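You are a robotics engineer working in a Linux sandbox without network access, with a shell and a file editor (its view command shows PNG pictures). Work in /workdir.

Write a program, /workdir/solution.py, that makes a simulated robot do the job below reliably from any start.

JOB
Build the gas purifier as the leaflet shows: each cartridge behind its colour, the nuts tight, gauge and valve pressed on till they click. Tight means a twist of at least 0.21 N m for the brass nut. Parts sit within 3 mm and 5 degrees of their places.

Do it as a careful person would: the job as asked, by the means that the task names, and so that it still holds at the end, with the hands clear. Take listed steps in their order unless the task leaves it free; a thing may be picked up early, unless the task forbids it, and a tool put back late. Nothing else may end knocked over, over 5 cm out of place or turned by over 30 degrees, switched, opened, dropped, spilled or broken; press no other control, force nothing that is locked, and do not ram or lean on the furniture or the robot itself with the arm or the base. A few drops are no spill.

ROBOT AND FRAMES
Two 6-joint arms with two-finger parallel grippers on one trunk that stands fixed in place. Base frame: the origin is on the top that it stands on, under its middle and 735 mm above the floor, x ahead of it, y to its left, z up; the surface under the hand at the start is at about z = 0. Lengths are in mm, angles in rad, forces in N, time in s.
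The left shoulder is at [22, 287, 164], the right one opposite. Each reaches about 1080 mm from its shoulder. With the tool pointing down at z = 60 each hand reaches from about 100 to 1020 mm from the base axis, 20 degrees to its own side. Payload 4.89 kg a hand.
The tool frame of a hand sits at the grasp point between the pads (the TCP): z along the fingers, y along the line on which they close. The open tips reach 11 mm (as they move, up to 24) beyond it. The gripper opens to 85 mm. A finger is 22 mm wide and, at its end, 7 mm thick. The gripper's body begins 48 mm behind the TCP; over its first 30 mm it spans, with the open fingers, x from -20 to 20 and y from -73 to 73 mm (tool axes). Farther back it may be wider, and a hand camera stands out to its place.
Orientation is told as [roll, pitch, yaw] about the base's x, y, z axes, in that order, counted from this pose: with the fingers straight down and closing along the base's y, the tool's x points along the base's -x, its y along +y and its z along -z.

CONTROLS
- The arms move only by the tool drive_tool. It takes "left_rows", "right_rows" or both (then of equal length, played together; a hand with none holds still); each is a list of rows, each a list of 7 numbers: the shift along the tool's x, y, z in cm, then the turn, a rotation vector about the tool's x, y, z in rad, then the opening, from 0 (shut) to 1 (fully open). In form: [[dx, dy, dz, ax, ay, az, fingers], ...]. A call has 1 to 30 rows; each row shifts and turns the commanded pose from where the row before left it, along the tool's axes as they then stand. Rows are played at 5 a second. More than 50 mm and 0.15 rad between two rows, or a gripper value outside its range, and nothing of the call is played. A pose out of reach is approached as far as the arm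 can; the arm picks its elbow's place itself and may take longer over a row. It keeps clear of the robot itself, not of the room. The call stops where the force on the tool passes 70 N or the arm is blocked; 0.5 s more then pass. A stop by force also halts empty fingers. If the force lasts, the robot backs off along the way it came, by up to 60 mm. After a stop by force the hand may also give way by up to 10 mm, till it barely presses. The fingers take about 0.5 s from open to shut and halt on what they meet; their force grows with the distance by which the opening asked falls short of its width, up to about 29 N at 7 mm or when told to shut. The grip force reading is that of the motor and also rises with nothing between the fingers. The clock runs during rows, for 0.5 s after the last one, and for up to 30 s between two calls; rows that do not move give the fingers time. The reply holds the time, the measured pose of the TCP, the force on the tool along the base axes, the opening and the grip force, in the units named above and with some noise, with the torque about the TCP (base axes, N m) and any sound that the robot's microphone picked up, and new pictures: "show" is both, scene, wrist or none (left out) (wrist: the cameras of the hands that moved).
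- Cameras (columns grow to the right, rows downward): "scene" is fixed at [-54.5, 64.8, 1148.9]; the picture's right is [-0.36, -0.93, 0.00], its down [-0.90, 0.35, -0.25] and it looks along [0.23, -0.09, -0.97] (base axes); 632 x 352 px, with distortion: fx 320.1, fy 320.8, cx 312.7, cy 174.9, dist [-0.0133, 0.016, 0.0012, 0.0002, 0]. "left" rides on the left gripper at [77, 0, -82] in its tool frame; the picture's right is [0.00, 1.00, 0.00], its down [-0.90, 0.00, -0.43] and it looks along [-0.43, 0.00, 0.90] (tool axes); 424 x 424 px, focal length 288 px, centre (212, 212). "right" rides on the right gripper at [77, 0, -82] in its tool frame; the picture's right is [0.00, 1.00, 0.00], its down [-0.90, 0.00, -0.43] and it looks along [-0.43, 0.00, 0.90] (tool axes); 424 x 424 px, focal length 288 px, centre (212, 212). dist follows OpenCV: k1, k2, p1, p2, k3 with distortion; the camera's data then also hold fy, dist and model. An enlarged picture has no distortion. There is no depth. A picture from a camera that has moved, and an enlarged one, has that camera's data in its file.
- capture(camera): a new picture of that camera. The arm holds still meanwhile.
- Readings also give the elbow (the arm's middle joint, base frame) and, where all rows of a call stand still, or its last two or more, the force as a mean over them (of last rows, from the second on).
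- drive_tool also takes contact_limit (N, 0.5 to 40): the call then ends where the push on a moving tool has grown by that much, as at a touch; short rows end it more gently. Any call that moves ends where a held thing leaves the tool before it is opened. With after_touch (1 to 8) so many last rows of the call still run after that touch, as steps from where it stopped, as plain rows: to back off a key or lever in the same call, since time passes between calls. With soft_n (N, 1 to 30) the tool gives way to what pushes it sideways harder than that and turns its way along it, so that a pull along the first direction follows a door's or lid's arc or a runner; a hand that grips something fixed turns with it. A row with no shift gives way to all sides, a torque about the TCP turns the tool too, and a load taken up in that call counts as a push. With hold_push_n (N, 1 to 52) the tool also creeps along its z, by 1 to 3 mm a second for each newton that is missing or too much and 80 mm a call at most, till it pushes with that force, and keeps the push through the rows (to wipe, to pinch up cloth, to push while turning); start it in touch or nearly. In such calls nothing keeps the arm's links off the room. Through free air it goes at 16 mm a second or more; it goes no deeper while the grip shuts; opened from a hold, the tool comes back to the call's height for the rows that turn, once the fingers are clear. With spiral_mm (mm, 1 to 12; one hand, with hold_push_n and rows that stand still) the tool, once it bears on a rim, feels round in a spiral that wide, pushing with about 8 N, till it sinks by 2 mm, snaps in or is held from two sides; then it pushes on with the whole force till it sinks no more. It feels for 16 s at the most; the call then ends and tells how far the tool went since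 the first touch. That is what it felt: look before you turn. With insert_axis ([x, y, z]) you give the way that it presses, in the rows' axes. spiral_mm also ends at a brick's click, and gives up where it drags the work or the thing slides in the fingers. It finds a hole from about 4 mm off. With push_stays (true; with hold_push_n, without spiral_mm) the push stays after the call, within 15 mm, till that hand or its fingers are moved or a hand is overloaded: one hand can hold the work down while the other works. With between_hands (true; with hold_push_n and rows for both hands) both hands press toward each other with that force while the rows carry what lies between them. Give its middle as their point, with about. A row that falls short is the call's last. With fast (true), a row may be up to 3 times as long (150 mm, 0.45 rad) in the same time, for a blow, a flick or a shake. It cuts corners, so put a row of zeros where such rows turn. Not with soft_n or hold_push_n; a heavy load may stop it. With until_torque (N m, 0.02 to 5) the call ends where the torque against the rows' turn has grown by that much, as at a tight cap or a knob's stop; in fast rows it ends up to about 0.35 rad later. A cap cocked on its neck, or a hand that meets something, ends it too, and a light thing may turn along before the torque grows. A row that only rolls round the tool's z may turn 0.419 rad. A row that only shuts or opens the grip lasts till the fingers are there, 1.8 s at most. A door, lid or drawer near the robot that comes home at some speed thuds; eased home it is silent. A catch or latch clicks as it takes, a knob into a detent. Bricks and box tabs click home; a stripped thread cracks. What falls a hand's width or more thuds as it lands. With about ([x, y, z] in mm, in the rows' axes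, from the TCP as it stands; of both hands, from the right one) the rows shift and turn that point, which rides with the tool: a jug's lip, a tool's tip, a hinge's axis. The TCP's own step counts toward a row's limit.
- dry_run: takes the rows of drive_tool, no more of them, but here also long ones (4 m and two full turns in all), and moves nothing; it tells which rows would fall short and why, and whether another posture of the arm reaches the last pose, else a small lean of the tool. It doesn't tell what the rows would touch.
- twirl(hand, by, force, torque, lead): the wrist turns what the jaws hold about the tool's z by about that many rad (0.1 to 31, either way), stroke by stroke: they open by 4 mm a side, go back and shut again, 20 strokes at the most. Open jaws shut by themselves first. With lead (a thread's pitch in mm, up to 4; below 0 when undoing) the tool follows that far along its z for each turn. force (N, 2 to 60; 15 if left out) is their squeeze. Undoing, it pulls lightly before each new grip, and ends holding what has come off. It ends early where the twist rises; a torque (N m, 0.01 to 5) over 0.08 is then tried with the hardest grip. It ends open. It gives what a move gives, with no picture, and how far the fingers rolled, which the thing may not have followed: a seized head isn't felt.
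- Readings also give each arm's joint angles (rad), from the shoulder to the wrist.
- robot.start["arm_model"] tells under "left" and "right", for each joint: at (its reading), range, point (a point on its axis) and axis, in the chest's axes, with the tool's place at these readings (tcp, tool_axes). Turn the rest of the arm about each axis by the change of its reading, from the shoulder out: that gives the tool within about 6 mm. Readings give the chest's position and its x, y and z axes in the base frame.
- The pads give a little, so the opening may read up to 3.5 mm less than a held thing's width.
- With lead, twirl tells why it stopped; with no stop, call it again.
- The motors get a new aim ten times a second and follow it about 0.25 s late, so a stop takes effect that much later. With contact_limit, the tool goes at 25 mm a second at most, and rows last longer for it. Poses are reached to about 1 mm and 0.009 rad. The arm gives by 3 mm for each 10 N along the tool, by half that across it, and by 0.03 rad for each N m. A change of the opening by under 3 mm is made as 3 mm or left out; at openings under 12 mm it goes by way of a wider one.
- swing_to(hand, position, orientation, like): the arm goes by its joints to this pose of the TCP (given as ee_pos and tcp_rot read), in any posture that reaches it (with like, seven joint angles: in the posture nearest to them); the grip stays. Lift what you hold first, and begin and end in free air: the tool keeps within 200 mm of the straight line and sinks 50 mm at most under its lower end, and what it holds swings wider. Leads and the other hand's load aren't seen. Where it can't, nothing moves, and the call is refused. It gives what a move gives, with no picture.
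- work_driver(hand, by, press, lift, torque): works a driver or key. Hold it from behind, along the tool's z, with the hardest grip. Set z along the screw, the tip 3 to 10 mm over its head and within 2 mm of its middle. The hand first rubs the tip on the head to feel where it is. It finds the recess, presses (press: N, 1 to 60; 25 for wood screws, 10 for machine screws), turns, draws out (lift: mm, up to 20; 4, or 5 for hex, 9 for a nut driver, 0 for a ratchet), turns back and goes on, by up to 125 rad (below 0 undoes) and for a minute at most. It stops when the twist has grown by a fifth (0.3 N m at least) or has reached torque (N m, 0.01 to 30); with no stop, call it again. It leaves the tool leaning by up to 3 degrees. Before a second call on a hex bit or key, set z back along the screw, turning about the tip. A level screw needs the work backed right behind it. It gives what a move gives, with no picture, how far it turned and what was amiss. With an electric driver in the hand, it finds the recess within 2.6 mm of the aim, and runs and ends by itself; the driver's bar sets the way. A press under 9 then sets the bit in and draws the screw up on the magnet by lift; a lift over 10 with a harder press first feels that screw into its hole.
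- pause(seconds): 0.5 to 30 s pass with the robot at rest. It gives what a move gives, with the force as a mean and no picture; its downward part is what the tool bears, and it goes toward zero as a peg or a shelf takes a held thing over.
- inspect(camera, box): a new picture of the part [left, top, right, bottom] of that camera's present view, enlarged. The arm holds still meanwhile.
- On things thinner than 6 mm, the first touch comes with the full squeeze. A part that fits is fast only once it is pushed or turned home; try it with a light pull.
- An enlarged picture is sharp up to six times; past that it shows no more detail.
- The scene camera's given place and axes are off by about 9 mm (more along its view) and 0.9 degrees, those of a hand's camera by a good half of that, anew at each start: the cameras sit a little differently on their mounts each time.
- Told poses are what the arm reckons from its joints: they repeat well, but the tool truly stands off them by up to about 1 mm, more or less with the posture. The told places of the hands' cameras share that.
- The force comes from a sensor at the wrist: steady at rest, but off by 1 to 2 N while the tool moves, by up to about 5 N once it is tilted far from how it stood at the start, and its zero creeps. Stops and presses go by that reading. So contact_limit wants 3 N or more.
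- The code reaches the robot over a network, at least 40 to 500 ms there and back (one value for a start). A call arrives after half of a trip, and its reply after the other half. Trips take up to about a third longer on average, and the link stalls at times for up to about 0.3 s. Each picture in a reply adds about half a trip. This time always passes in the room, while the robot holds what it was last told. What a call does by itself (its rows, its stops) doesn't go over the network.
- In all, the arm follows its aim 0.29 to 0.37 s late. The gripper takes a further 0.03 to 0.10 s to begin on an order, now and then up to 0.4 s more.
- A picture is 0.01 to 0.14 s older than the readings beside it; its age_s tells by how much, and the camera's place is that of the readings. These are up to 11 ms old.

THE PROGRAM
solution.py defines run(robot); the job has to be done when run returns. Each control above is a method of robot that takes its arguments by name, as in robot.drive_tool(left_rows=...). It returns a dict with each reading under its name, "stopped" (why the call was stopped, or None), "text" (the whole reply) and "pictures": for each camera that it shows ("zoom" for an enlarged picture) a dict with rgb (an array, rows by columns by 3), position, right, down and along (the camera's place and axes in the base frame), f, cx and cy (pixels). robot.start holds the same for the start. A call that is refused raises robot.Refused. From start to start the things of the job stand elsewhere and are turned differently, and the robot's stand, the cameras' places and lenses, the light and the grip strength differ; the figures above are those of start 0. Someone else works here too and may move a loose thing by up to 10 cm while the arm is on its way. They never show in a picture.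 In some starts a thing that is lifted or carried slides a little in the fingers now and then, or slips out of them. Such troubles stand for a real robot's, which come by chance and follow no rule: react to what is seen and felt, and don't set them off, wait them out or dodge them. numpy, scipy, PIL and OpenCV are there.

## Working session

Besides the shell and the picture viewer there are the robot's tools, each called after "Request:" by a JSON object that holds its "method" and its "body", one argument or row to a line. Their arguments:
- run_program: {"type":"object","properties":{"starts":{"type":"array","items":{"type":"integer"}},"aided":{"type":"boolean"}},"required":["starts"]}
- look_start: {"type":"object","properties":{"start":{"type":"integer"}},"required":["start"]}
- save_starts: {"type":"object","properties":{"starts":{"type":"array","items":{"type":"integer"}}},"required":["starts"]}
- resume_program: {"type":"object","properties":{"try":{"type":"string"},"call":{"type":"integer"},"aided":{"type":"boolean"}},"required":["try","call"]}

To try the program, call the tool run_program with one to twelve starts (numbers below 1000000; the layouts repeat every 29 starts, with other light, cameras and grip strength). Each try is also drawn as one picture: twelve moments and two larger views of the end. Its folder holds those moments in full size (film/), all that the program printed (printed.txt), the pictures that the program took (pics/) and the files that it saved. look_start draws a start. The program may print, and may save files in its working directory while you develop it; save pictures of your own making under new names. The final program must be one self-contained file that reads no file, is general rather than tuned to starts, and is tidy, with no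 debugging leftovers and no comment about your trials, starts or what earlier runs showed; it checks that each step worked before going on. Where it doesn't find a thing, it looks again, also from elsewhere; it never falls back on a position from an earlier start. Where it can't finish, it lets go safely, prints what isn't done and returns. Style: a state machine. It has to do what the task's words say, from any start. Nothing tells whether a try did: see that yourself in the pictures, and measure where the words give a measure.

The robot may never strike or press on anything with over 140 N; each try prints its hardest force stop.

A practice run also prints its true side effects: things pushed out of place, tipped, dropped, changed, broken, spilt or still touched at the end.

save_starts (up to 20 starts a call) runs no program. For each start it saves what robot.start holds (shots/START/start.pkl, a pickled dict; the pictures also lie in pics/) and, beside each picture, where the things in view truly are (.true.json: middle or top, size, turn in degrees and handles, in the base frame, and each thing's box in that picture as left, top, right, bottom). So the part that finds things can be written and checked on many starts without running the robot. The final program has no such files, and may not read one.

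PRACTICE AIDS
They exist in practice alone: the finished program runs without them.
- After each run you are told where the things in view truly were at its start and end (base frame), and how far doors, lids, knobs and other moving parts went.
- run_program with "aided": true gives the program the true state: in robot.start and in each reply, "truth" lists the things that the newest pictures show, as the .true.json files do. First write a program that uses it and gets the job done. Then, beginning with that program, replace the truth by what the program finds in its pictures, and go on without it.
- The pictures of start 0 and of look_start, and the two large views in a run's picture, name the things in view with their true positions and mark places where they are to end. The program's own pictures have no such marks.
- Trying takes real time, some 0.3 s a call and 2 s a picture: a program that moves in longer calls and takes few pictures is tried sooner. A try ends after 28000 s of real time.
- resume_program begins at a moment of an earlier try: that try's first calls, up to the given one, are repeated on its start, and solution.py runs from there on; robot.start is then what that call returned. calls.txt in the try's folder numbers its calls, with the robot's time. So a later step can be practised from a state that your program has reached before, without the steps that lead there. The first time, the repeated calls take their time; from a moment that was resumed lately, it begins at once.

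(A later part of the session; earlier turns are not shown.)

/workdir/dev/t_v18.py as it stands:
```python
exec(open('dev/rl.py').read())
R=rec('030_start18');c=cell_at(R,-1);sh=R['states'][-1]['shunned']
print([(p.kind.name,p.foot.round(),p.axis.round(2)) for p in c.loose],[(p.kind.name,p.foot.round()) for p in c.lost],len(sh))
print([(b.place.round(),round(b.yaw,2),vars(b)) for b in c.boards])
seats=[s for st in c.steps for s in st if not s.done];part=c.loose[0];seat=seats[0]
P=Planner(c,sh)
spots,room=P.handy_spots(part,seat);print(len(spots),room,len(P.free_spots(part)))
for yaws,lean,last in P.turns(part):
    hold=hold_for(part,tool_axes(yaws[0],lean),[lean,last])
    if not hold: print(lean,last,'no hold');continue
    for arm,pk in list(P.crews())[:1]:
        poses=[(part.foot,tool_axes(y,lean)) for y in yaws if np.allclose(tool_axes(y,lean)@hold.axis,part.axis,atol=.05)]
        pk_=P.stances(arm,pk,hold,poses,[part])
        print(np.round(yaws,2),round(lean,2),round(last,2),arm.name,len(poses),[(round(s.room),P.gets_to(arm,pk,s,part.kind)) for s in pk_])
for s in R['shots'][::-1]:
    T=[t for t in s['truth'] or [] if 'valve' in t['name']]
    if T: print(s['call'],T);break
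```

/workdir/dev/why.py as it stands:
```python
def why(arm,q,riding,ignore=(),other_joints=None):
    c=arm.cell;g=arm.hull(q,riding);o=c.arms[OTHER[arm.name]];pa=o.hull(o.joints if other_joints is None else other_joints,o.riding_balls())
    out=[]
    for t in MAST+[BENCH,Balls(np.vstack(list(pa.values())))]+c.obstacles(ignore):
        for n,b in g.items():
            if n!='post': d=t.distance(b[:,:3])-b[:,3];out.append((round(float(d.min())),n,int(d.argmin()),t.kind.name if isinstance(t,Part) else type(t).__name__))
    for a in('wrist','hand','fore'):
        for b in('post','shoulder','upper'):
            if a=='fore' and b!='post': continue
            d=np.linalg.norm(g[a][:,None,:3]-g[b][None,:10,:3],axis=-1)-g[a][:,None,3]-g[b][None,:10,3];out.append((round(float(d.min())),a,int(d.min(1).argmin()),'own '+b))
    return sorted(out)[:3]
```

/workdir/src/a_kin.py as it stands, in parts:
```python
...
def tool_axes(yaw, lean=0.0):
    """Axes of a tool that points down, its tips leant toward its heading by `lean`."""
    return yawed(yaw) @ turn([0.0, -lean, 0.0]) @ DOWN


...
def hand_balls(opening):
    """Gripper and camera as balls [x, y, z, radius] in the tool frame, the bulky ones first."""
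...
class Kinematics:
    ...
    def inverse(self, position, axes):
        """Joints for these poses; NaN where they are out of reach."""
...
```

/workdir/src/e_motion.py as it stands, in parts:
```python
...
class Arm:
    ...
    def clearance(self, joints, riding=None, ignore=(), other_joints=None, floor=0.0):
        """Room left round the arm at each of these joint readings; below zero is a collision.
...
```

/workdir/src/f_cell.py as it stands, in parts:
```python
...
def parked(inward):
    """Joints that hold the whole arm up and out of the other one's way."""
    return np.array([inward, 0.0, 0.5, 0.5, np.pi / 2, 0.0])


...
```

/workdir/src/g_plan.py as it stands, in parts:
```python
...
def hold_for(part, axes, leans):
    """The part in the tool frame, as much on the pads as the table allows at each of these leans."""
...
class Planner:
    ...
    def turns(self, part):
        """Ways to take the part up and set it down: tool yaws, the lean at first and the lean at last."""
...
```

```bash
cd /workdir && cat >> dev/t_v18.py <<'EOF'
exec(open('dev/why.py').read())
arm=c.arms['right'];pk=parked(0.56)
for yaws,lean,last in P.turns(part):
    hold=hold_for(part,tool_axes(yaws[0],lean),[lean,last])
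    for y in yaws:
        ax=tool_axes(y,lean)
        if not np.allclose(ax@hold.axis,part.axis,atol=.05): continue
        p=part.foot-ax@hold.foot;q=arm.kinematics.inverse(p,ax)
        print(round(y,2),round(lean,2),p.round(),q.round(2),None if np.isnan(q).any() else (round(arm.clearance(q,hand_balls(50),[part],pk,None)[0]),why(arm,q,hand_balls(50),[part],pk)))
EOF
python3 dev/t_v18.py | tail -9; cat src/a_kin.py src/b_space.py src/d2_boards.py
```

```text
1.96 -0.92 [ 443. -340.   24.] [ 0.36  0.45  2.45  2.94  2.49 -1.63] (-22, [(-22, 'wrist', 7, 'brass nut'), (-19, 'wrist', 6, 'lid'), (-11, 'wrist', 7, 'Post')])
5.11 0.55 [ 444. -343.   30.] [0.17 0.23 2.47 2.83 2.11 1.31] (-1, [(-1, 'hand', 33, 'Board'), (49, 'hand', 2, 'Box'), (52, 'hand', 2, 'Box')])
1.96 -1.07 [ 443. -339.   22.] [ 0.41  0.55  2.43  2.94  2.64 -1.54] (-50, [(-50, 'wrist', 7, 'lid'), (-38, 'wrist', 7, 'brass nut'), (-38, 'wrist', 7, 'sleeve')])
5.11 0.4 [ 445. -344.   32.] [0.08 0.16 2.46 2.76 1.95 1.23] (0, [(0, 'hand', 33, 'Board'), (67, 'hand', 2, 'Box'), (69, 'hand', 2, 'Box')])
1.96 -0.77 [ 444. -341.   27.] [ 0.29  0.36  2.46  2.92  2.34 -1.71] (-3, [(-3, 'hand', 12, 'Board'), (6, 'wrist', 6, 'brass nut'), (11, 'wrist', 6, 'lid')])
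5.11 0.7 [ 444. -341.   28.] [0.25 0.32 2.46 2.9  2.26 1.39] (-2, [(-2, 'hand', 33, 'Board'), (21, 'wrist', 6, 'brass nut'), (26, 'wrist', 6, 'lid')])
1.96 0.0 [ 448. -351.   37.] [-0.17  0.07  2.41  2.48  1.57 -2.14] (2, [(2, 'hand', 12, 'Board'), (61, 'wrist', 12, 'Board'), (103, 'hand', 2, 'Surroundings')])
1.96 -0.4 [ 445. -344.   32.] [ 0.08  0.16  2.46  2.76  1.95 -1.91] (0, [(0, 'hand', 12, 'Board'), (73, 'wrist', 12, 'Board'), (83, 'wrist', 4, 'brass nut')])
1.96 0.4 [ 451. -359.   33.] [-0.38  0.14  2.31  2.16  1.29 -2.38] (2, [(2, 'hand', 12, 'Board'), (42, 'wrist', 0, 'Surroundings'), (49, 'fore', 10, 'Surroundings')])
"""Builds the gas purifier: cartridges, sleeves, lids, nuts, then gauge and valve."""
from contextlib import contextmanager
from dataclasses import dataclass
from enum import Enum, auto
from itertools import islice, permutations, product

import cv2
import numpy as np
from scipy import ndimage
from scipy.spatial import ConvexHull
from scipy.spatial.transform import Rotation

# Lengths are in mm, angles in rad and forces in N, in the base frame unless told otherwise.

HANDS = ("left", "right")
OTHER = {"left": "right", "right": "left"}
UP = np.array([0.0, 0.0, 1.0])


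class Trouble(Exception):
    """A step did not work out."""


# ---------------------------------------------------------------- geometry

DOWN = np.diag([-1.0, 1.0, -1.0])


def unit(v):
    v = np.asarray(v, float)
    return v / np.maximum(np.linalg.norm(v, axis=-1, keepdims=True), 1e-12)


def turn(rotvec):
    return Rotation.from_rotvec(rotvec).as_matrix()


def rotvec_of(matrix):
    return Rotation.from_matrix(matrix).as_rotvec()


def turn_between(start, end):
    """The least turn that takes one direction to another."""
    pivot = np.cross(start, end)
    return turn(unit(pivot) * np.arctan2(np.linalg.norm(pivot), start @ end))


def yawed(yaw):
    c, s = np.cos(yaw), np.sin(yaw)
    return np.array([[c, -s, 0.0], [s, c, 0.0], [0.0, 0.0, 1.0]])


def tool_axes(yaw, lean=0.0):
    """Axes of a tool that points down, its tips leant toward its heading by `lean`."""
    return yawed(yaw) @ turn([0.0, -lean, 0.0]) @ DOWN


def heading(yaw):
    return np.array([np.cos(yaw), np.sin(yaw), 0.0])


def wrap(angle):
    return (angle + np.pi) % (2 * np.pi) - np.pi


def at_height(point, z):
    return np.array([point[0], point[1], z], float)


def flat_distance(a, b):
    return float(np.hypot(a[0] - b[0], a[1] - b[1]))


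def dot(a, b):
    return np.sum(a * b, axis=-1)


def across(axis):
    """Two unit vectors at right angles to `axis` and to each other."""
    first = unit(np.cross(axis, [1.0, 0.0, 0.0] if abs(axis[0]) < 0.8 else [0.0, 1.0, 0.0]))
    return first, np.cross(axis, first)


# ---------------------------------------------------------------- the arms

UPPER_ARM, FOREARM, WRIST_STEP, TOOL_LENGTH = 425.0, 392.0, 100.0, 242.0
SHOULDER_SIDE, FOREARM_SIDE, WRIST_SIDE = 138.0, 7.0, 134.0
ARM_JOINTS = [0, 1, 3, 4, 5, 6]
FULL_OPENING = 85.0
CAMERA_PLACE = np.array([77.0, 0.0, -82.0])
CAMERA_AXES = np.array([[0.0, 1.0, 0.0], [-0.9026, 0.0, -0.4305], [-0.4305, 0.0, 0.9026]]).T


def tip_reach(opening):
    """How far the finger tips stand beyond the TCP at this opening."""
    return float(np.sqrt(57.15 ** 2 - (opening / 2 - 5) ** 2) - 32.1)


def balls_along(a, b, radius, count):
    share = np.linspace(0, 1, count)[:, None]
    centres = a[..., None, :] * (1 - share) + b[..., None, :] * share
    return np.concatenate([centres, np.full(centres.shape[:-1] + (1,), float(radius))], -1)


BULKY_BALLS, HAND_BALLS = 12, 40


def hand_balls(opening):
    """Gripper and camera as balls [x, y, z, radius] in the tool frame, the bulky ones first."""
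    half, tip = opening / 2, tip_reach(opening)
    balls = [(0, 0, -100, 42), (0, 0, -128, 42), (84, 0, -97, 26), (55, 0, -112, 13)]
    for side in (-1, 1):
        balls += [(0, side * 20, -70, 23), (0, side * (half + 14), tip - 52, 15),
                  (0, side * (half / 2 + 33), tip / 2 - 60, 17), (0, side * (half / 5 + 48), -80, 17)]
    for side, x in product((-1, 1), (-6, 6)):
        balls += [(x, side * (half + 3.5), tip - 5 - 8 * k, 5) for k in range(4)]
        balls += [(x, side * (half + 7), tip - 20 - 10 * k, 7) for k in range(3)]
    return np.array(balls, float)


class Kinematics:
    """One arm in its elbow-up, wrist-down posture; joints come as arrays [..., 6]."""

    def __init__(self, model, chest):
        self.foot = np.array(model["point"][0]) + [0.0, 0.0, chest[2]]
        self.side = float(np.sign(model["axis"][0][2]))
        self.limits = np.array(model["range"])[ARM_JOINTS]

    def chain(self, q):
        s = self.side
        a, zero = s * q[..., 0], np.zeros(q.shape[:-1])
        out = np.stack([np.cos(a), np.sin(a), zero], -1)
        left = np.stack([-np.sin(a), np.cos(a), zero], -1)

        def leaning(angle):
            return np.sin(angle)[..., None] * out + np.cos(angle)[..., None] * UP

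        pitch = q[..., 1] + q[..., 2] - q[..., 3]
        elbow = self.foot + UPPER_ARM * leaning(q[..., 1])
        wrist = elbow + FOREARM * leaning(q[..., 1] + q[..., 2])
        step = leaning(pitch + np.pi / 2)
        z = -np.sin(q[..., 4:5]) * leaning(pitch) + np.cos(q[..., 4:5]) * s * left
        x = -np.cos(q[..., 5:6]) * step - np.sin(q[..., 5:6]) * s * np.cross(z, step)
        centre = wrist + s * WRIST_SIDE * left + WRIST_STEP * step
        return s * left, elbow, wrist, step, centre, np.stack([x, np.cross(z, x), z], -1)

    def forward(self, q):
        centre, axes = self.chain(np.asarray(q, float))[-2:]
        return centre + TOOL_LENGTH * axes[..., 2], axes

    def inverse(self, position, axes):
        """Joints for these poses; NaN where they are out of reach."""
        s, z = self.side, axes[..., 2]
        centre = position - TOOL_LENGTH * z - self.foot
        with np.errstate(invalid="ignore"):
            radius = np.hypot(centre[..., 0], centre[..., 1])
            a = wrap(np.arctan2(centre[..., 1], centre[..., 0]) - np.arcsin(s * WRIST_SIDE / radius))
            out = np.stack([np.cos(a), np.sin(a), 0 * a], -1)
            left = np.stack([-np.sin(a), np.cos(a), 0 * a], -1)
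            step = unit(np.cross(z, left))
            pitch = np.arctan2(-step[..., 2], dot(step, out))
            wrist = centre - WRIST_STEP * step
            reach, rise = dot(wrist, out), wrist[..., 2]
            bend = np.arccos((reach ** 2 + rise ** 2 - UPPER_ARM ** 2 - FOREARM ** 2)
                             / (2 * UPPER_ARM * FOREARM))
            lift = np.arctan2(reach, rise) - np.arctan2(FOREARM * np.sin(bend),
                                                        UPPER_ARM + FOREARM * np.cos(bend))
            sway = np.arccos(np.clip(s * dot(z, left), -1, 1))
            roll = np.arctan2(-s * dot(axes[..., 0], np.cross(z, step)), -dot(axes[..., 0], step))
            q = np.stack(np.broadcast_arrays(s * a, lift, bend, lift + bend - pitch, sway, roll), -1)
            fine = ((q > self.limits[:, 0] + 0.04) & (q < self.limits[:, 1] - 0.04)).all(-1)
            fine &= (bend > 0.3) & (np.abs(sway - np.pi / 2) < 1.2)
        return np.where(fine[..., None], q, np.nan)

    def balls(self, q, hand):
        """The arm as groups of balls, from the shoulder out; `hand` rides on the tool."""
        inward, elbow, wrist, step, centre, axes = self.chain(np.asarray(q, float))
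        foot, z = np.broadcast_to(self.foot, elbow.shape), axes[..., 2]
        wrist_inner = wrist + WRIST_SIDE * inward
        riding = np.einsum("...ij,nj->...ni", axes, hand[:, :3]) + (centre + TOOL_LENGTH * z)[..., None, :]
        groups = {
            "post": [balls_along(foot - [0, 0, 130], foot + [0, 0, 15], 64, 5),
                     balls_along(foot - [0, 0, 175], foot, 80, 1)],
            "shoulder": [balls_along(foot + 50 * inward, foot + SHOULDER_SIDE * inward, 61, 5),
                         balls_along(foot + 162 * inward - 25 * UP, foot, 37, 1)],
            "upper": [balls_along(foot + SHOULDER_SIDE * inward, elbow + SHOULDER_SIDE * inward, 52, 10),
                      balls_along(elbow + 15 * inward, elbow + 155 * inward, 62, 4)],
            "fore": [balls_along(elbow + FOREARM_SIDE * inward, wrist + FOREARM_SIDE * inward, 43, 11)],
            "wrist": [balls_along(wrist - 15 * inward, wrist_inner, 42, 5),
                      balls_along(wrist_inner - 20 * step, centre, 42, 4),
                      balls_along(centre - 20 * z, centre + 85 * z, 42, 4)],
            "hand": [np.concatenate([riding, np.broadcast_to(hand[:, 3:], riding.shape[:-1] + (1,))], -1)],
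        }
        return {name: np.concatenate(balls, -2) for name, balls in groups.items()}


# ---------------------------------------------------------------- obstacles

def corner_distance(first, second):
    """Signed distance to a solid from the signed distances to two of its faces at right angles."""
    return np.hypot(np.maximum(first, 0), np.maximum(second, 0)) + np.minimum(np.maximum(first, second), 0)


@dataclass(eq=False)
class Post:
    """An upright cylinder."""
    place: np.ndarray
    radius: float
    top: float

    def distance(self, p):
        side = np.hypot(p[..., 0] - self.place[0], p[..., 1] - self.place[1]) - self.radius
        over = p[..., 2] - self.top
        return corner_distance(side, over)

    def corners(self):
        return np.array([at_height(self.place, z) + 1.1 * self.radius * heading(k * np.pi / 4)
                         for k in range(8) for z in (0.0, self.top)])


@dataclass(eq=False)
class Bar:
    """A cylinder with round ends."""
    start: np.ndarray
    end: np.ndarray
    radius: float

    def distance(self, p):
        way = self.end - self.start
        share = np.clip((p - self.start) @ way / (way @ way), 0, 1)
        return np.linalg.norm(p - self.start - share[..., None] * way, axis=-1) - self.radius


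@dataclass(eq=False)
class Box:
    centre: np.ndarray
    axes: np.ndarray
    half: np.ndarray

    def distance(self, p):
        beyond = np.abs((p - self.centre) @ self.axes) - self.half
        return np.linalg.norm(np.maximum(beyond, 0), axis=-1) + np.minimum(beyond.max(-1), 0)

    def corners(self):
        signs = np.array([[x, y, z] for x in (-1, 1) for y in (-1, 1) for z in (-1, 1)])
        return self.centre + (signs * self.half) @ self.axes.T


@dataclass(eq=False)
class Balls:
    balls: np.ndarray

    def distance(self, p):
        flat = p.reshape(-1, 3)
        squares = (flat ** 2).sum(1)[:, None] - 2 * flat @ self.balls[:, :3].T + (self.balls[:, :3] ** 2).sum(1)
        return (np.sqrt(np.maximum(squares, 0)) - self.balls[:, 3]).min(1).reshape(p.shape[:-1])


class Surroundings:
    """All that lies well beyond the work places and the arms' feet; other things may stand there."""
    HEIGHT = 265.0

    def __init__(self, places, feet):
        self.sides = ConvexHull([(place + margin * heading(k * np.pi / 6))[:2] for k in range(12)
                                 for group, margin in ((places, 195.0), (feet, 290.0)) for place in group]).equations

    def distance(self, p):
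        return corner_distance(-(p[..., :2] @ self.sides[:, :2].T + self.sides[:, 2]).max(-1), p[..., 2] - self.HEIGHT)


FAR_ENOUGH = 40.0


def least_gap(things, groups):
    """For each pose, the least gap between the things and these groups of balls [pose, ball, 4]."""
    centres = np.stack([balls[..., :3].mean(1) for balls in groups])
    sizes = np.stack([(np.linalg.norm(balls[..., :3] - centre[:, None], axis=-1) + balls[..., 3]).max(1)
                      for balls, centre in zip(groups, centres)])
    gaps = np.full(len(groups[0]), FAR_ENOUGH)
    for thing in things:
        for balls, near in zip(groups, thing.distance(centres) - sizes < gaps):
            if near.any():
                gaps[near] = np.minimum(gaps[near], (thing.distance(balls[near, :, :3]) - balls[near, :, 3]).min(1))
    return gaps


def mutual_gap(first, second):
    """For each pose, the least gap between two groups of balls."""
    a, b = first[..., :3], second[..., :3]
    squares = dot(a, a)[:, :, None] - 2 * a @ b.swapaxes(1, 2) + dot(b, b)[:, None]
    return (np.sqrt(np.maximum(squares, 0)) - first[:, :, None, 3] - second[:, None, :, 3]).min((1, 2))


MAST = [Post(np.zeros(2), 50.0, 100.0),
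        Box(np.array([-20.0, 0.0, 107.0]), np.eye(3), np.array([104.0, 28.0, 14.0])),
        Bar(np.array([0.0, 0.0, 110.0]), np.array([-170.0, 0.0, 860.0]), 20.0),
        Box(np.array([-160.0, 0.0, 880.0]), np.eye(3), np.array([110.0, 100.0, 80.0]))]
MAST_BALLS = np.vstack([balls_along(MAST[2].start, MAST[2].end, 22, 30), balls_along(20 * UP, 80 * UP, 56, 3),
                        balls_along(np.array([-105.0, 0.0, 107.0]), np.array([65.0, 0.0, 107.0]), 36, 8)])

# A taller bench stands behind the table on the left, so nothing swings out over that edge low down.
BENCH = Box(np.array([-597.0, 1075.0, 0.0]), np.eye(3), np.array([500.0, 750.0, 190.0]))


# ---------------------------------------------------------------- leaflets

def features(view):
    if "features" not in view.cache:
        grey = cv2.cvtColor(np.clip(view.tones() * 220, 0, 255).astype(np.uint8), cv2.COLOR_RGB2GRAY)
        keys, descriptors = cv2.SIFT_create(contrastThreshold=0.015, sigma=1.2).detectAndCompute(
            grey, view.open.astype(np.uint8))
        rays = unit(view.rays(np.array([key.pt for key in keys]).reshape(-1, 2) - 0.25))
        view.cache["features"] = rays.astype(np.float32), descriptors
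    return view.cache["features"]


def raised_points(views):
    """Points well above the table, triangulated from the features that two views share."""
    points = [np.zeros((0, 3))]
    for k, first in enumerate(views):
        for second in views[:k]:
            base = (second.place - first.place).astype(np.float32)
            (rays_a, marks_a), (rays_b, marks_b) = features(first), features(second)
            if np.linalg.norm(base) < 60 or min(len(rays_a), len(rays_b)) < 2:
                continue
            cosine = rays_a @ rays_b.T
            sine2 = np.maximum(1 - cosine ** 2, 1e-6)
            depth_a = ((rays_a @ base)[:, None] - cosine * (rays_b @ base)) / sine2
            z = float(first.place[2]) + depth_a * rays_a[:, 2:]
            off_plane = np.abs(unit(np.cross(base, rays_a)).astype(np.float32) @ rays_b.T)
            possible = (off_plane < 0.03) & (sine2 > 0.01) & (depth_a > 80) & (z > -30) & (z < 330)
            unlike = np.sqrt(np.maximum(dot(marks_a, marks_a)[:, None] - 2 * marks_a @ marks_b.T
                                        + dot(marks_b, marks_b), 0))
            unlike = np.where(possible, unlike, 420.0)
            best, next_best = np.partition(unlike, 1, axis=1)[:, :2].T
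            match = unlike.argmin(1)
            good = (best < 0.75 * next_best) & (unlike.argmin(0)[match] == np.arange(len(match)))
            points.append(first.place + depth_a[good, match[good]][:, None] * rays_a[good])
    points = np.vstack(points)
    return points[(points[:, 2] > 15) & (np.hypot(points[:, 0], points[:, 1]) < 1400)]


BOARD_WIDTH, BOARD_TOP, BOARD_SLOPE, BOARD_DEPTH = 420.0, 265.0, 0.51, 193.0


@dataclass(eq=False)
class Board:
    """A standing leaflet: `place` is the middle of its front edge, and it leans back along `yaw`."""
    place: np.ndarray
    yaw: float
    half_width: float

    def distance(self, p):
        x, y, z = np.moveaxis((p - self.place) @ yawed(self.yaw), -1, 0)
        back_slope = (BOARD_DEPTH - BOARD_SLOPE * BOARD_TOP) / BOARD_TOP
        section = np.max([(BOARD_SLOPE * z - x) / np.hypot(1, BOARD_SLOPE), z - BOARD_TOP,
                          (x - BOARD_DEPTH + back_slope * z) / np.hypot(1, back_slope)], 0)
        return corner_distance(section, np.abs(y) - self.half_width)

    def corners(self):
        section = [(0.0, 0.0), (BOARD_SLOPE * BOARD_TOP, BOARD_TOP), (BOARD_DEPTH, 0.0)]
        local = [[x, side * self.half_width, z] for x, z in section for side in (-1, 1)]
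        return self.place + np.array(local) @ yawed(self.yaw).T


def find_boards(points):
    """The leaning sheets in a cloud of points."""
    boards = []
    while len(points) > 30 and len(boards) < 3:
        most, best = 0, None
        for yaw in np.radians(np.arange(0, 360, 2)):
            x, y, z = (points @ yawed(yaw)).T
            counts, xs, ys = np.histogram2d(x - BOARD_SLOPE * z, y, (500, 150), [[-1500, 1500]] * 2,
                                            weights=np.minimum(z / 100, 1))
            counts = ndimage.uniform_filter(counts, (3, 21), mode="constant") * 63
            i, j = np.unravel_index(counts.argmax(), counts.shape)
            if counts[i, j] > most:
                most, best = counts[i, j], (yaw, xs[i] + 3, ys[j] + 10)
        if most < 25:
            break
        yaw, front, middle = best
        for _ in range(4):
            x, y, z = (points @ yawed(yaw)).T
            on = (np.abs(x - BOARD_SLOPE * z - front) < 12) & (np.abs(y - middle) < 235) & (z < BOARD_TOP + 15)
            slope = np.polyfit(y[on], (x - BOARD_SLOPE * z)[on], 1)[0]
            yaw -= slope
            x, y, z = (points[on] @ yawed(yaw)).T
            front, (low, high) = np.median(x - BOARD_SLOPE * z), np.percentile(y, [0.7, 99.3])
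            middle = (low + high) / 2
        unseen = max(0.0, BOARD_WIDTH - 35 - (high - low)) / 2
        board = Board(yawed(yaw) @ [front, middle, 0.0], yaw, BOARD_WIDTH / 2 + 4 + unseen)
        patches = np.unique(np.column_stack([y, z]) // 40, axis=0, return_counts=True)[1]
        spine = board.place + np.linspace([95.0, -190.0, 50.0], [95.0, 190.0, 50.0], 12) @ yawed(yaw).T
        if (z > 130).sum() < 30 or (patches > 1).sum() < 12 or any(b.distance(spine).min() < 0 for b in boards):
            break
        boards.append(board)
        points = points[(board.distance(points) > 40) & ~on]
    return boards
```

View /workdir/runs/030_start18/film.png

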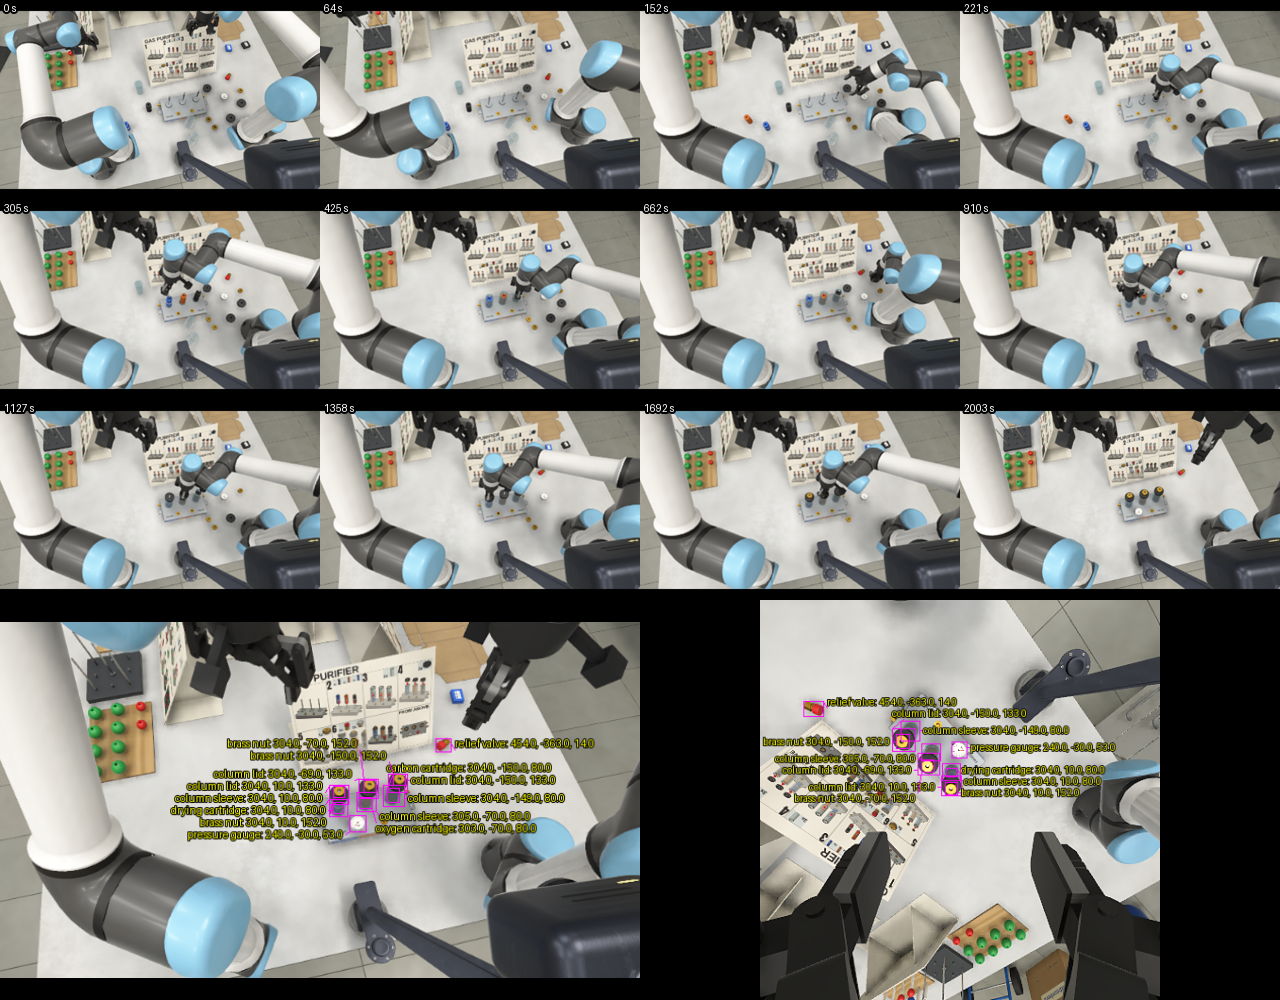

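```bash
cd /workdir && cat src/c_view.py | sed -n 1,300p
```

```text
# ---------------------------------------------------------------- pictures

LIGHTER = np.array([1.0, 1.0, 1.0]) / 3
YELLOWER = np.array([0.5, 0.5, -1.0])
ANY_STEP = np.zeros(3)


def step_up(value, low, high):
    return np.clip((value - low) / (high - low), 0, 1)


class View:
    """One picture of a hand's camera, with the robot's own parts masked out."""

    def __init__(self, picture, arm, robot_balls):
        self.arm = arm
        self.rgb = np.asarray(picture["rgb"], np.uint8)
        self.size = np.array(self.rgb.shape[1::-1])
        self.focal = float(picture["f"])
        self.centre = np.array([picture["cx"], picture["cy"]]) - 0.5
        told_axes = np.array([picture["right"], picture["down"], picture["along"]], float).T
        self.told_axes = Rotation.from_matrix(told_axes).as_matrix()
        self.tool_place, self.tool_axes = arm.position, self.told_axes @ CAMERA_AXES.T
        self.told_place = self.tool_place + self.tool_axes @ CAMERA_PLACE
        self.robot_balls = robot_balls
        self.refresh()

    def refresh(self):
        """Takes up the arm's latest estimate of how the camera sits on its mount."""
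        self.place, self.axes = self.camera(self.arm.mount_error)
        self.open = ~self.cover(self.robot_balls)
        self.cache = {}

    def camera(self, error):
        return self.told_place + self.told_axes @ error[:3], self.told_axes @ turn(error[3:])

    def project(self, points, error=None):
        place, axes = (self.place, self.axes) if error is None else self.camera(error)
        local = (points - place) @ axes
        return self.centre + self.focal * local[..., :2] / np.maximum(local[..., 2:], 1e-3)

    def rays(self, pixels):
        flat = (np.asarray(pixels, float) - self.centre) / self.focal
        return np.concatenate([flat, np.ones(flat.shape[:-1] + (1,))], -1) @ self.axes.T

    def on_level(self, pixels, z):
        rays = self.rays(pixels)
        return self.place + rays * (z - self.place[2]) / np.minimum(rays[..., 2:], -1e-3)

    def pixel_size(self, point):
        return float((point - self.place) @ self.axes[:, 2]) / self.focal

    def cover(self, balls):
        """The pixels that these balls hide, where they stand over the table."""
        small = 4
        columns, rows = np.meshgrid(*[(np.arange(n // small) + 0.5) * small - 0.5 for n in self.size])
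        rays = unit(self.rays(np.stack([columns, rows], -1))).astype(np.float32)
        offsets = balls[:, :3] - self.place
        squares = dot(offsets, offsets) - balls[:, 3] ** 2
        along, squares = rays @ offsets[squares > 25].T.astype(np.float32), squares[squares > 25].astype(np.float32)
        entry = along - np.sqrt(np.maximum(along ** 2 - squares, 0))
        hit = ((along > np.sqrt(squares)) & (entry * rays[..., 2:] > -self.place[2])).any(-1)
        return cv2.resize(hit.astype(np.float32), tuple(self.size)) > 0.2

    def outline(self, points, grow=0):
        """The pixels inside the convex outline of these points."""
        mask = np.zeros(self.rgb.shape[:2], np.uint8)
        pixels = np.clip(self.project(points), -3e4, 3e4)[(points - self.place) @ self.axes[:, 2] > 5]
        if len(pixels) > 2:
            hull = np.round(cv2.convexHull(pixels.astype(np.float32)) * 16).astype(np.int32)
            cv2.fillConvexPoly(mask, hull, 1, cv2.LINE_8, 4)
            if grow:
                cv2.polylines(mask, [hull], True, 1, int(2 * grow + 1), cv2.LINE_8, 4)
        return mask > 0

    def without(self, things):
        """The pixels that show neither the robot nor these things."""
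        usable = self.open.copy()
        for thing in things:
            usable &= ~self.outline(thing.corners(), 1)
        return usable * np.uint8(255)

    def sample(self, image, pixels):
        """The image's values at these pixels, with masks and bytes as shares of one; zero outside it."""
        flat = np.clip(pixels, -1e4, 1e4).reshape(-1, pixels.shape[-2], 2).astype(np.float32)
        image = image * np.uint8(255) if image.dtype == bool else image
        values = cv2.remap(image, flat, None, cv2.INTER_LINEAR).reshape(pixels.shape[:-1] + image.shape[2:])
        return values / np.float32(255) if image.dtype == np.uint8 else values

    def tones(self):
        """The picture with the table's own colour, light and vignetting divided out."""
        if "tones" not in self.cache:
            rgb = self.rgb.astype(np.float32) + 2
            small = cv2.resize(rgb, None, fx=0.25, fy=0.25, interpolation=cv2.INTER_AREA)
            usable = cv2.resize(self.open.astype(np.float32), small.shape[1::-1]) > 0.99
            light = small.mean(2)
            bright = usable & (light >= np.percentile(light[usable], 65)) if usable.sum() > 50 else light > 0
            white = np.median(small[bright], 0)
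            tint = small / white / (small / white).mean(2, keepdims=True)
            plain = usable & (np.abs(tint - 1).max(2) < 0.035)
            table = np.broadcast_to(white, small.shape)
            for share in (0.62, 0.85, 0.9):
                weight = (plain & (light > share * table.mean(2))).astype(np.float32)[..., None]
                total = cv2.GaussianBlur(small * weight, (0, 0), 9) + 0.01 * white
                table = total / (cv2.GaussianBlur(weight, (0, 0), 9)[..., None] + 0.01)
            self.cache["tones"] = cv2.GaussianBlur(rgb, (0, 0), 0.8) / cv2.resize(table.astype(np.float32), tuple(self.size))
        return self.cache["tones"]

    def colour(self, name):
        """How much each pixel looks like this colour, from 0 to 255."""
        if name not in self.cache:
            self.cache[name] = np.uint8(255 * COLOURS[name](*np.moveaxis(self.tones(), -1, 0)))
        return self.cache[name]


def redness(r, g, b):
    """0 for yellow, 1 for pure red."""
    return (r - g) / np.maximum(r - b, 0.03)


def warmth(r, g, b):
    return (r - b) / (r + 0.1)


def greyness(r, g, b):
    return step_up((np.maximum(np.maximum(r, g), b) - np.minimum(np.minimum(r, g), b)) / (g + 0.1), 0.16, 0.08)


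def cyan(r, g, b):
    return step_up(((g + b) / 2 - r) / (g + 0.1), 0.012, 0.05)


COLOURS = {
    "brass": lambda r, g, b: step_up(warmth(r, g, b), 0.15, 0.35) * step_up(redness(r, g, b), 0.58, 0.45),
    "orange": lambda r, g, b: (step_up(warmth(r, g, b), 0.25, 0.45) * step_up(redness(r, g, b), 0.45, 0.56)
                               * step_up(redness(r, g, b), 0.88, 0.76)),
    "red": lambda r, g, b: step_up(warmth(r, g, b), 0.22, 0.4) * step_up(redness(r, g, b), 0.8, 0.92),
    "blue": lambda r, g, b: step_up((b - (r + g) / 2) / (b + 0.1), 0.2, 0.36),
    "black": lambda r, g, b: step_up(np.maximum(np.maximum(r, g), b), 0.68, 0.5) * step_up(abs(r - b), 0.18, 0.1),
    "clear": lambda r, g, b: cyan(r, g, b) * step_up(g, 0.3, 0.45) * step_up(abs(b - g) / (g + 0.1), 0.2, 0.12),
    "dial": lambda r, g, b: step_up(g, 1.03, 1.09) * greyness(r, g, b),
    "steel": lambda r, g, b: step_up(g, 0.88, 0.78) * step_up(g, 0.3, 0.5) * greyness(r, g, b),
    "table": lambda r, g, b: (step_up(g, 0.45, 0.65) * step_up(g, 1.1, 1.04) * greyness(r, g, b)
                              * (1 - cyan(r, g, b))),
}


# ---------------------------------------------------------------- fitting edges

@dataclass
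class Edges:
    """Points on a thing's visible edges, each with its tangent, outward way and colour step."""
    points: np.ndarray
    tangents: np.ndarray
    outward: np.ndarray
    inside: np.ndarray

    @staticmethod
    def of(points, tangents, outward, inside):
        return Edges(*(np.broadcast_to(np.asarray(a, float), points.shape)
                       for a in (points, tangents, outward, inside)))

    @staticmethod
    def join(pieces):
        return Edges(*(np.vstack(arrays) for arrays in zip(*(vars(p).values() for p in pieces))))

    def where(self, keep):
        return Edges(*(a[keep] for a in vars(self).values()))


def line_edges(start, end, outward, inside, spacing=4.0):
    count = max(int(np.linalg.norm(end - start) / spacing), 2)
    return Edges.of(start + (np.arange(count)[:, None] + 0.5) / count * (end - start), unit(end - start),
                    outward, inside)


def ring_edges(centre, axis, radius, inside, count=48):
    first, second = across(axis)
    angle = np.arange(count)[:, None] * 2 * np.pi / count
    outward = np.cos(angle) * first + np.sin(angle) * second
    return Edges.of(centre + radius * outward, np.cross(axis, outward), outward, inside)


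def facing(edges, eye):
    """How squarely the wall at each edge point faces the eye; below zero it is turned away."""
    return dot(edges.outward, unit(eye - edges.points))


def flank_edges(foot, axis, length, radius, eye, inside, spacing=3.0):
    """The two lines along which a cylinder's wall turns away from the eye."""
    toward = eye - foot - ((eye - foot) @ axis) * axis
    share = radius / max(np.linalg.norm(toward), radius)
    toward, lines = unit(toward), []
    for side in (-1, 1):
        outward = share * toward + side * np.sqrt(1 - share ** 2) * np.cross(axis, toward)
        start = foot + radius * outward
        lines.append(line_edges(start, start + length * axis, outward, inside, spacing))
    return Edges.join(lines).where(np.full(2 * len(lines[0].points), share < 0.7))


def hidden_by(edges, eye, foot, axis, length, radius):
    """Which edge points a cylinder hides from the eye."""
    sight = eye - edges.points
    start, speed = (edges.points - foot) @ axis, sight @ axis
    speed = np.where(np.abs(speed) < 1e-6, 1e-6, speed)
    first, last = np.clip(np.sort([-start / speed, (length - start) / speed], 0), 0, 1)
    offset, drift = edges.points - foot - start[:, None] * axis, sight - speed[:, None] * axis
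    nearest = np.clip(-dot(offset, drift) / np.maximum(dot(drift, drift), 1e-9), first, last)
    return (last > first) & (np.linalg.norm(offset + nearest[:, None] * drift, axis=1) < radius)


@dataclass
class Sighting:
    """Where the edge points of a thing (in its own frame) were found in a view."""
    view: View
    edges: Edges
    pixels: np.ndarray
    normals: np.ndarray
    weights: np.ndarray
    looked_for: int

    def misfit(self, place, axes, error=None):
        return dot(self.view.project(place + self.edges.points @ axes.T, error) - self.pixels, self.normals)


def sight_edges(view, edges, place, axes, reach, usable=None):
    """Looks `reach` pixels to both sides of each edge point for the step in colour."""
    points = place + edges.points @ axes.T
    pixels = view.project(points)
    along = unit(view.project(points + 0.2 * edges.tangents @ axes.T) - pixels)
    normals = along[:, ::-1] * [1, -1]
    normals *= np.sign(dot(normals, view.project(points + 0.2 * edges.outward @ axes.T) - pixels) + 1e-12)[:, None]
    offsets = np.arange(-reach - 1, reach + 1.01, 0.5)
    lines = pixels[:, None] + offsets[:, None] * normals[:, None]
    seen = np.zeros(len(points), bool)
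    if len(points):
        seen = (view.sample(view.open if usable is None else usable, lines) > 0.99).all(1)
    if not seen.any():
        return Sighting(view, edges.where(seen), np.zeros((0, 2)), np.zeros((0, 2)), np.zeros(0), 0)
    lines, along, inside = lines[seen], along[seen], edges.inside[seen]
    profile = np.mean([view.sample(view.tones(), lines + k * along[:, None]) for k in (-1.0, 0.0, 1.0)], 0)
    fall = profile[:, :-2] - profile[:, 2:]
    strength = np.where(inside.any(1)[:, None], dot(fall, inside[:, None]), np.linalg.norm(fall, axis=2) / 1.7)
    offsets = offsets[1:-1]
    peaks = (strength[:, 1:-1] >= strength[:, :-2]) & (strength[:, 1:-1] > strength[:, 2:])
    rating = np.where(peaks, strength[:, 1:-1], -1) * np.exp(-0.5 * (offsets[1:-1] / reach) ** 2)
    best, rows = rating.argmax(1) + 1, np.arange(len(rating))
    before, peak, after = (strength[rows, best + k] for k in (-1, 0, 1))
    found = offsets[best] + 0.25 * (before - after) / np.minimum(before - 2 * peak + after, -1e-9)
    good = (rating.max(1) > 0) & (peak > 0.008)
    return Sighting(view, edges.where(seen).where(good), (pixels[seen] + found[:, None] * normals[seen])[good],
                    normals[seen][good], np.sqrt(step_up(peak[good], 0.0, 0.06)), int(seen.sum()))


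def robust_fit(misfit, start, prior, tolerance):
    """Minimises pixel misfits, with outliers played down, and the `prior` terms in full."""
    values = np.array(start, float)
    for _ in range(6):
        base = misfit(values)
        slopes = np.stack([(misfit(values + 1e-4 * e) - base) / 1e-4 for e in np.eye(len(values))], 1)
        weight = 1 / (1 + (base / tolerance) ** 2)
        pull = prior(values)
        pull_slopes = np.stack([(prior(values + 1e-4 * e) - pull) / 1e-4 for e in np.eye(len(values))], 1)
        values -= np.linalg.lstsq(np.vstack([slopes * weight[:, None], pull_slopes]),
                                  np.concatenate([base * weight, pull]), rcond=None)[0]
    return values


def fit_pose(views, edges_for, pose_of, start, spread, reaches, usable=None):
    """Fits a thing's pose to its edges; gives the parameters and the share of edges that agree."""
    values, agreeing, looked_for = np.array(start, float), 0.0, 0
    for reach in reaches:
        place, axes = pose_of(values)
        sightings = [sight_edges(view, edges_for((view.place - place) @ axes), place, axes, reach, usable)
                     for view in views]
        looked_for = sum(s.looked_for for s in sightings)
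        if sum(len(s.pixels) for s in sightings) < 8:
            return values, 0.0

        def misfit(v):
            pose = pose_of(v)
            return np.concatenate([s.misfit(*pose) * s.weights for s in sightings])

        values = robust_fit(misfit, values, lambda v: (v - start) / spread, max(0.6, reach / 3))
        agreeing = sum((s.weights * (np.abs(s.misfit(*pose_of(values))) < 0.45 * reach)).sum() for s in sightings)
    return values, agreeing / max(looked_for, 1)
```

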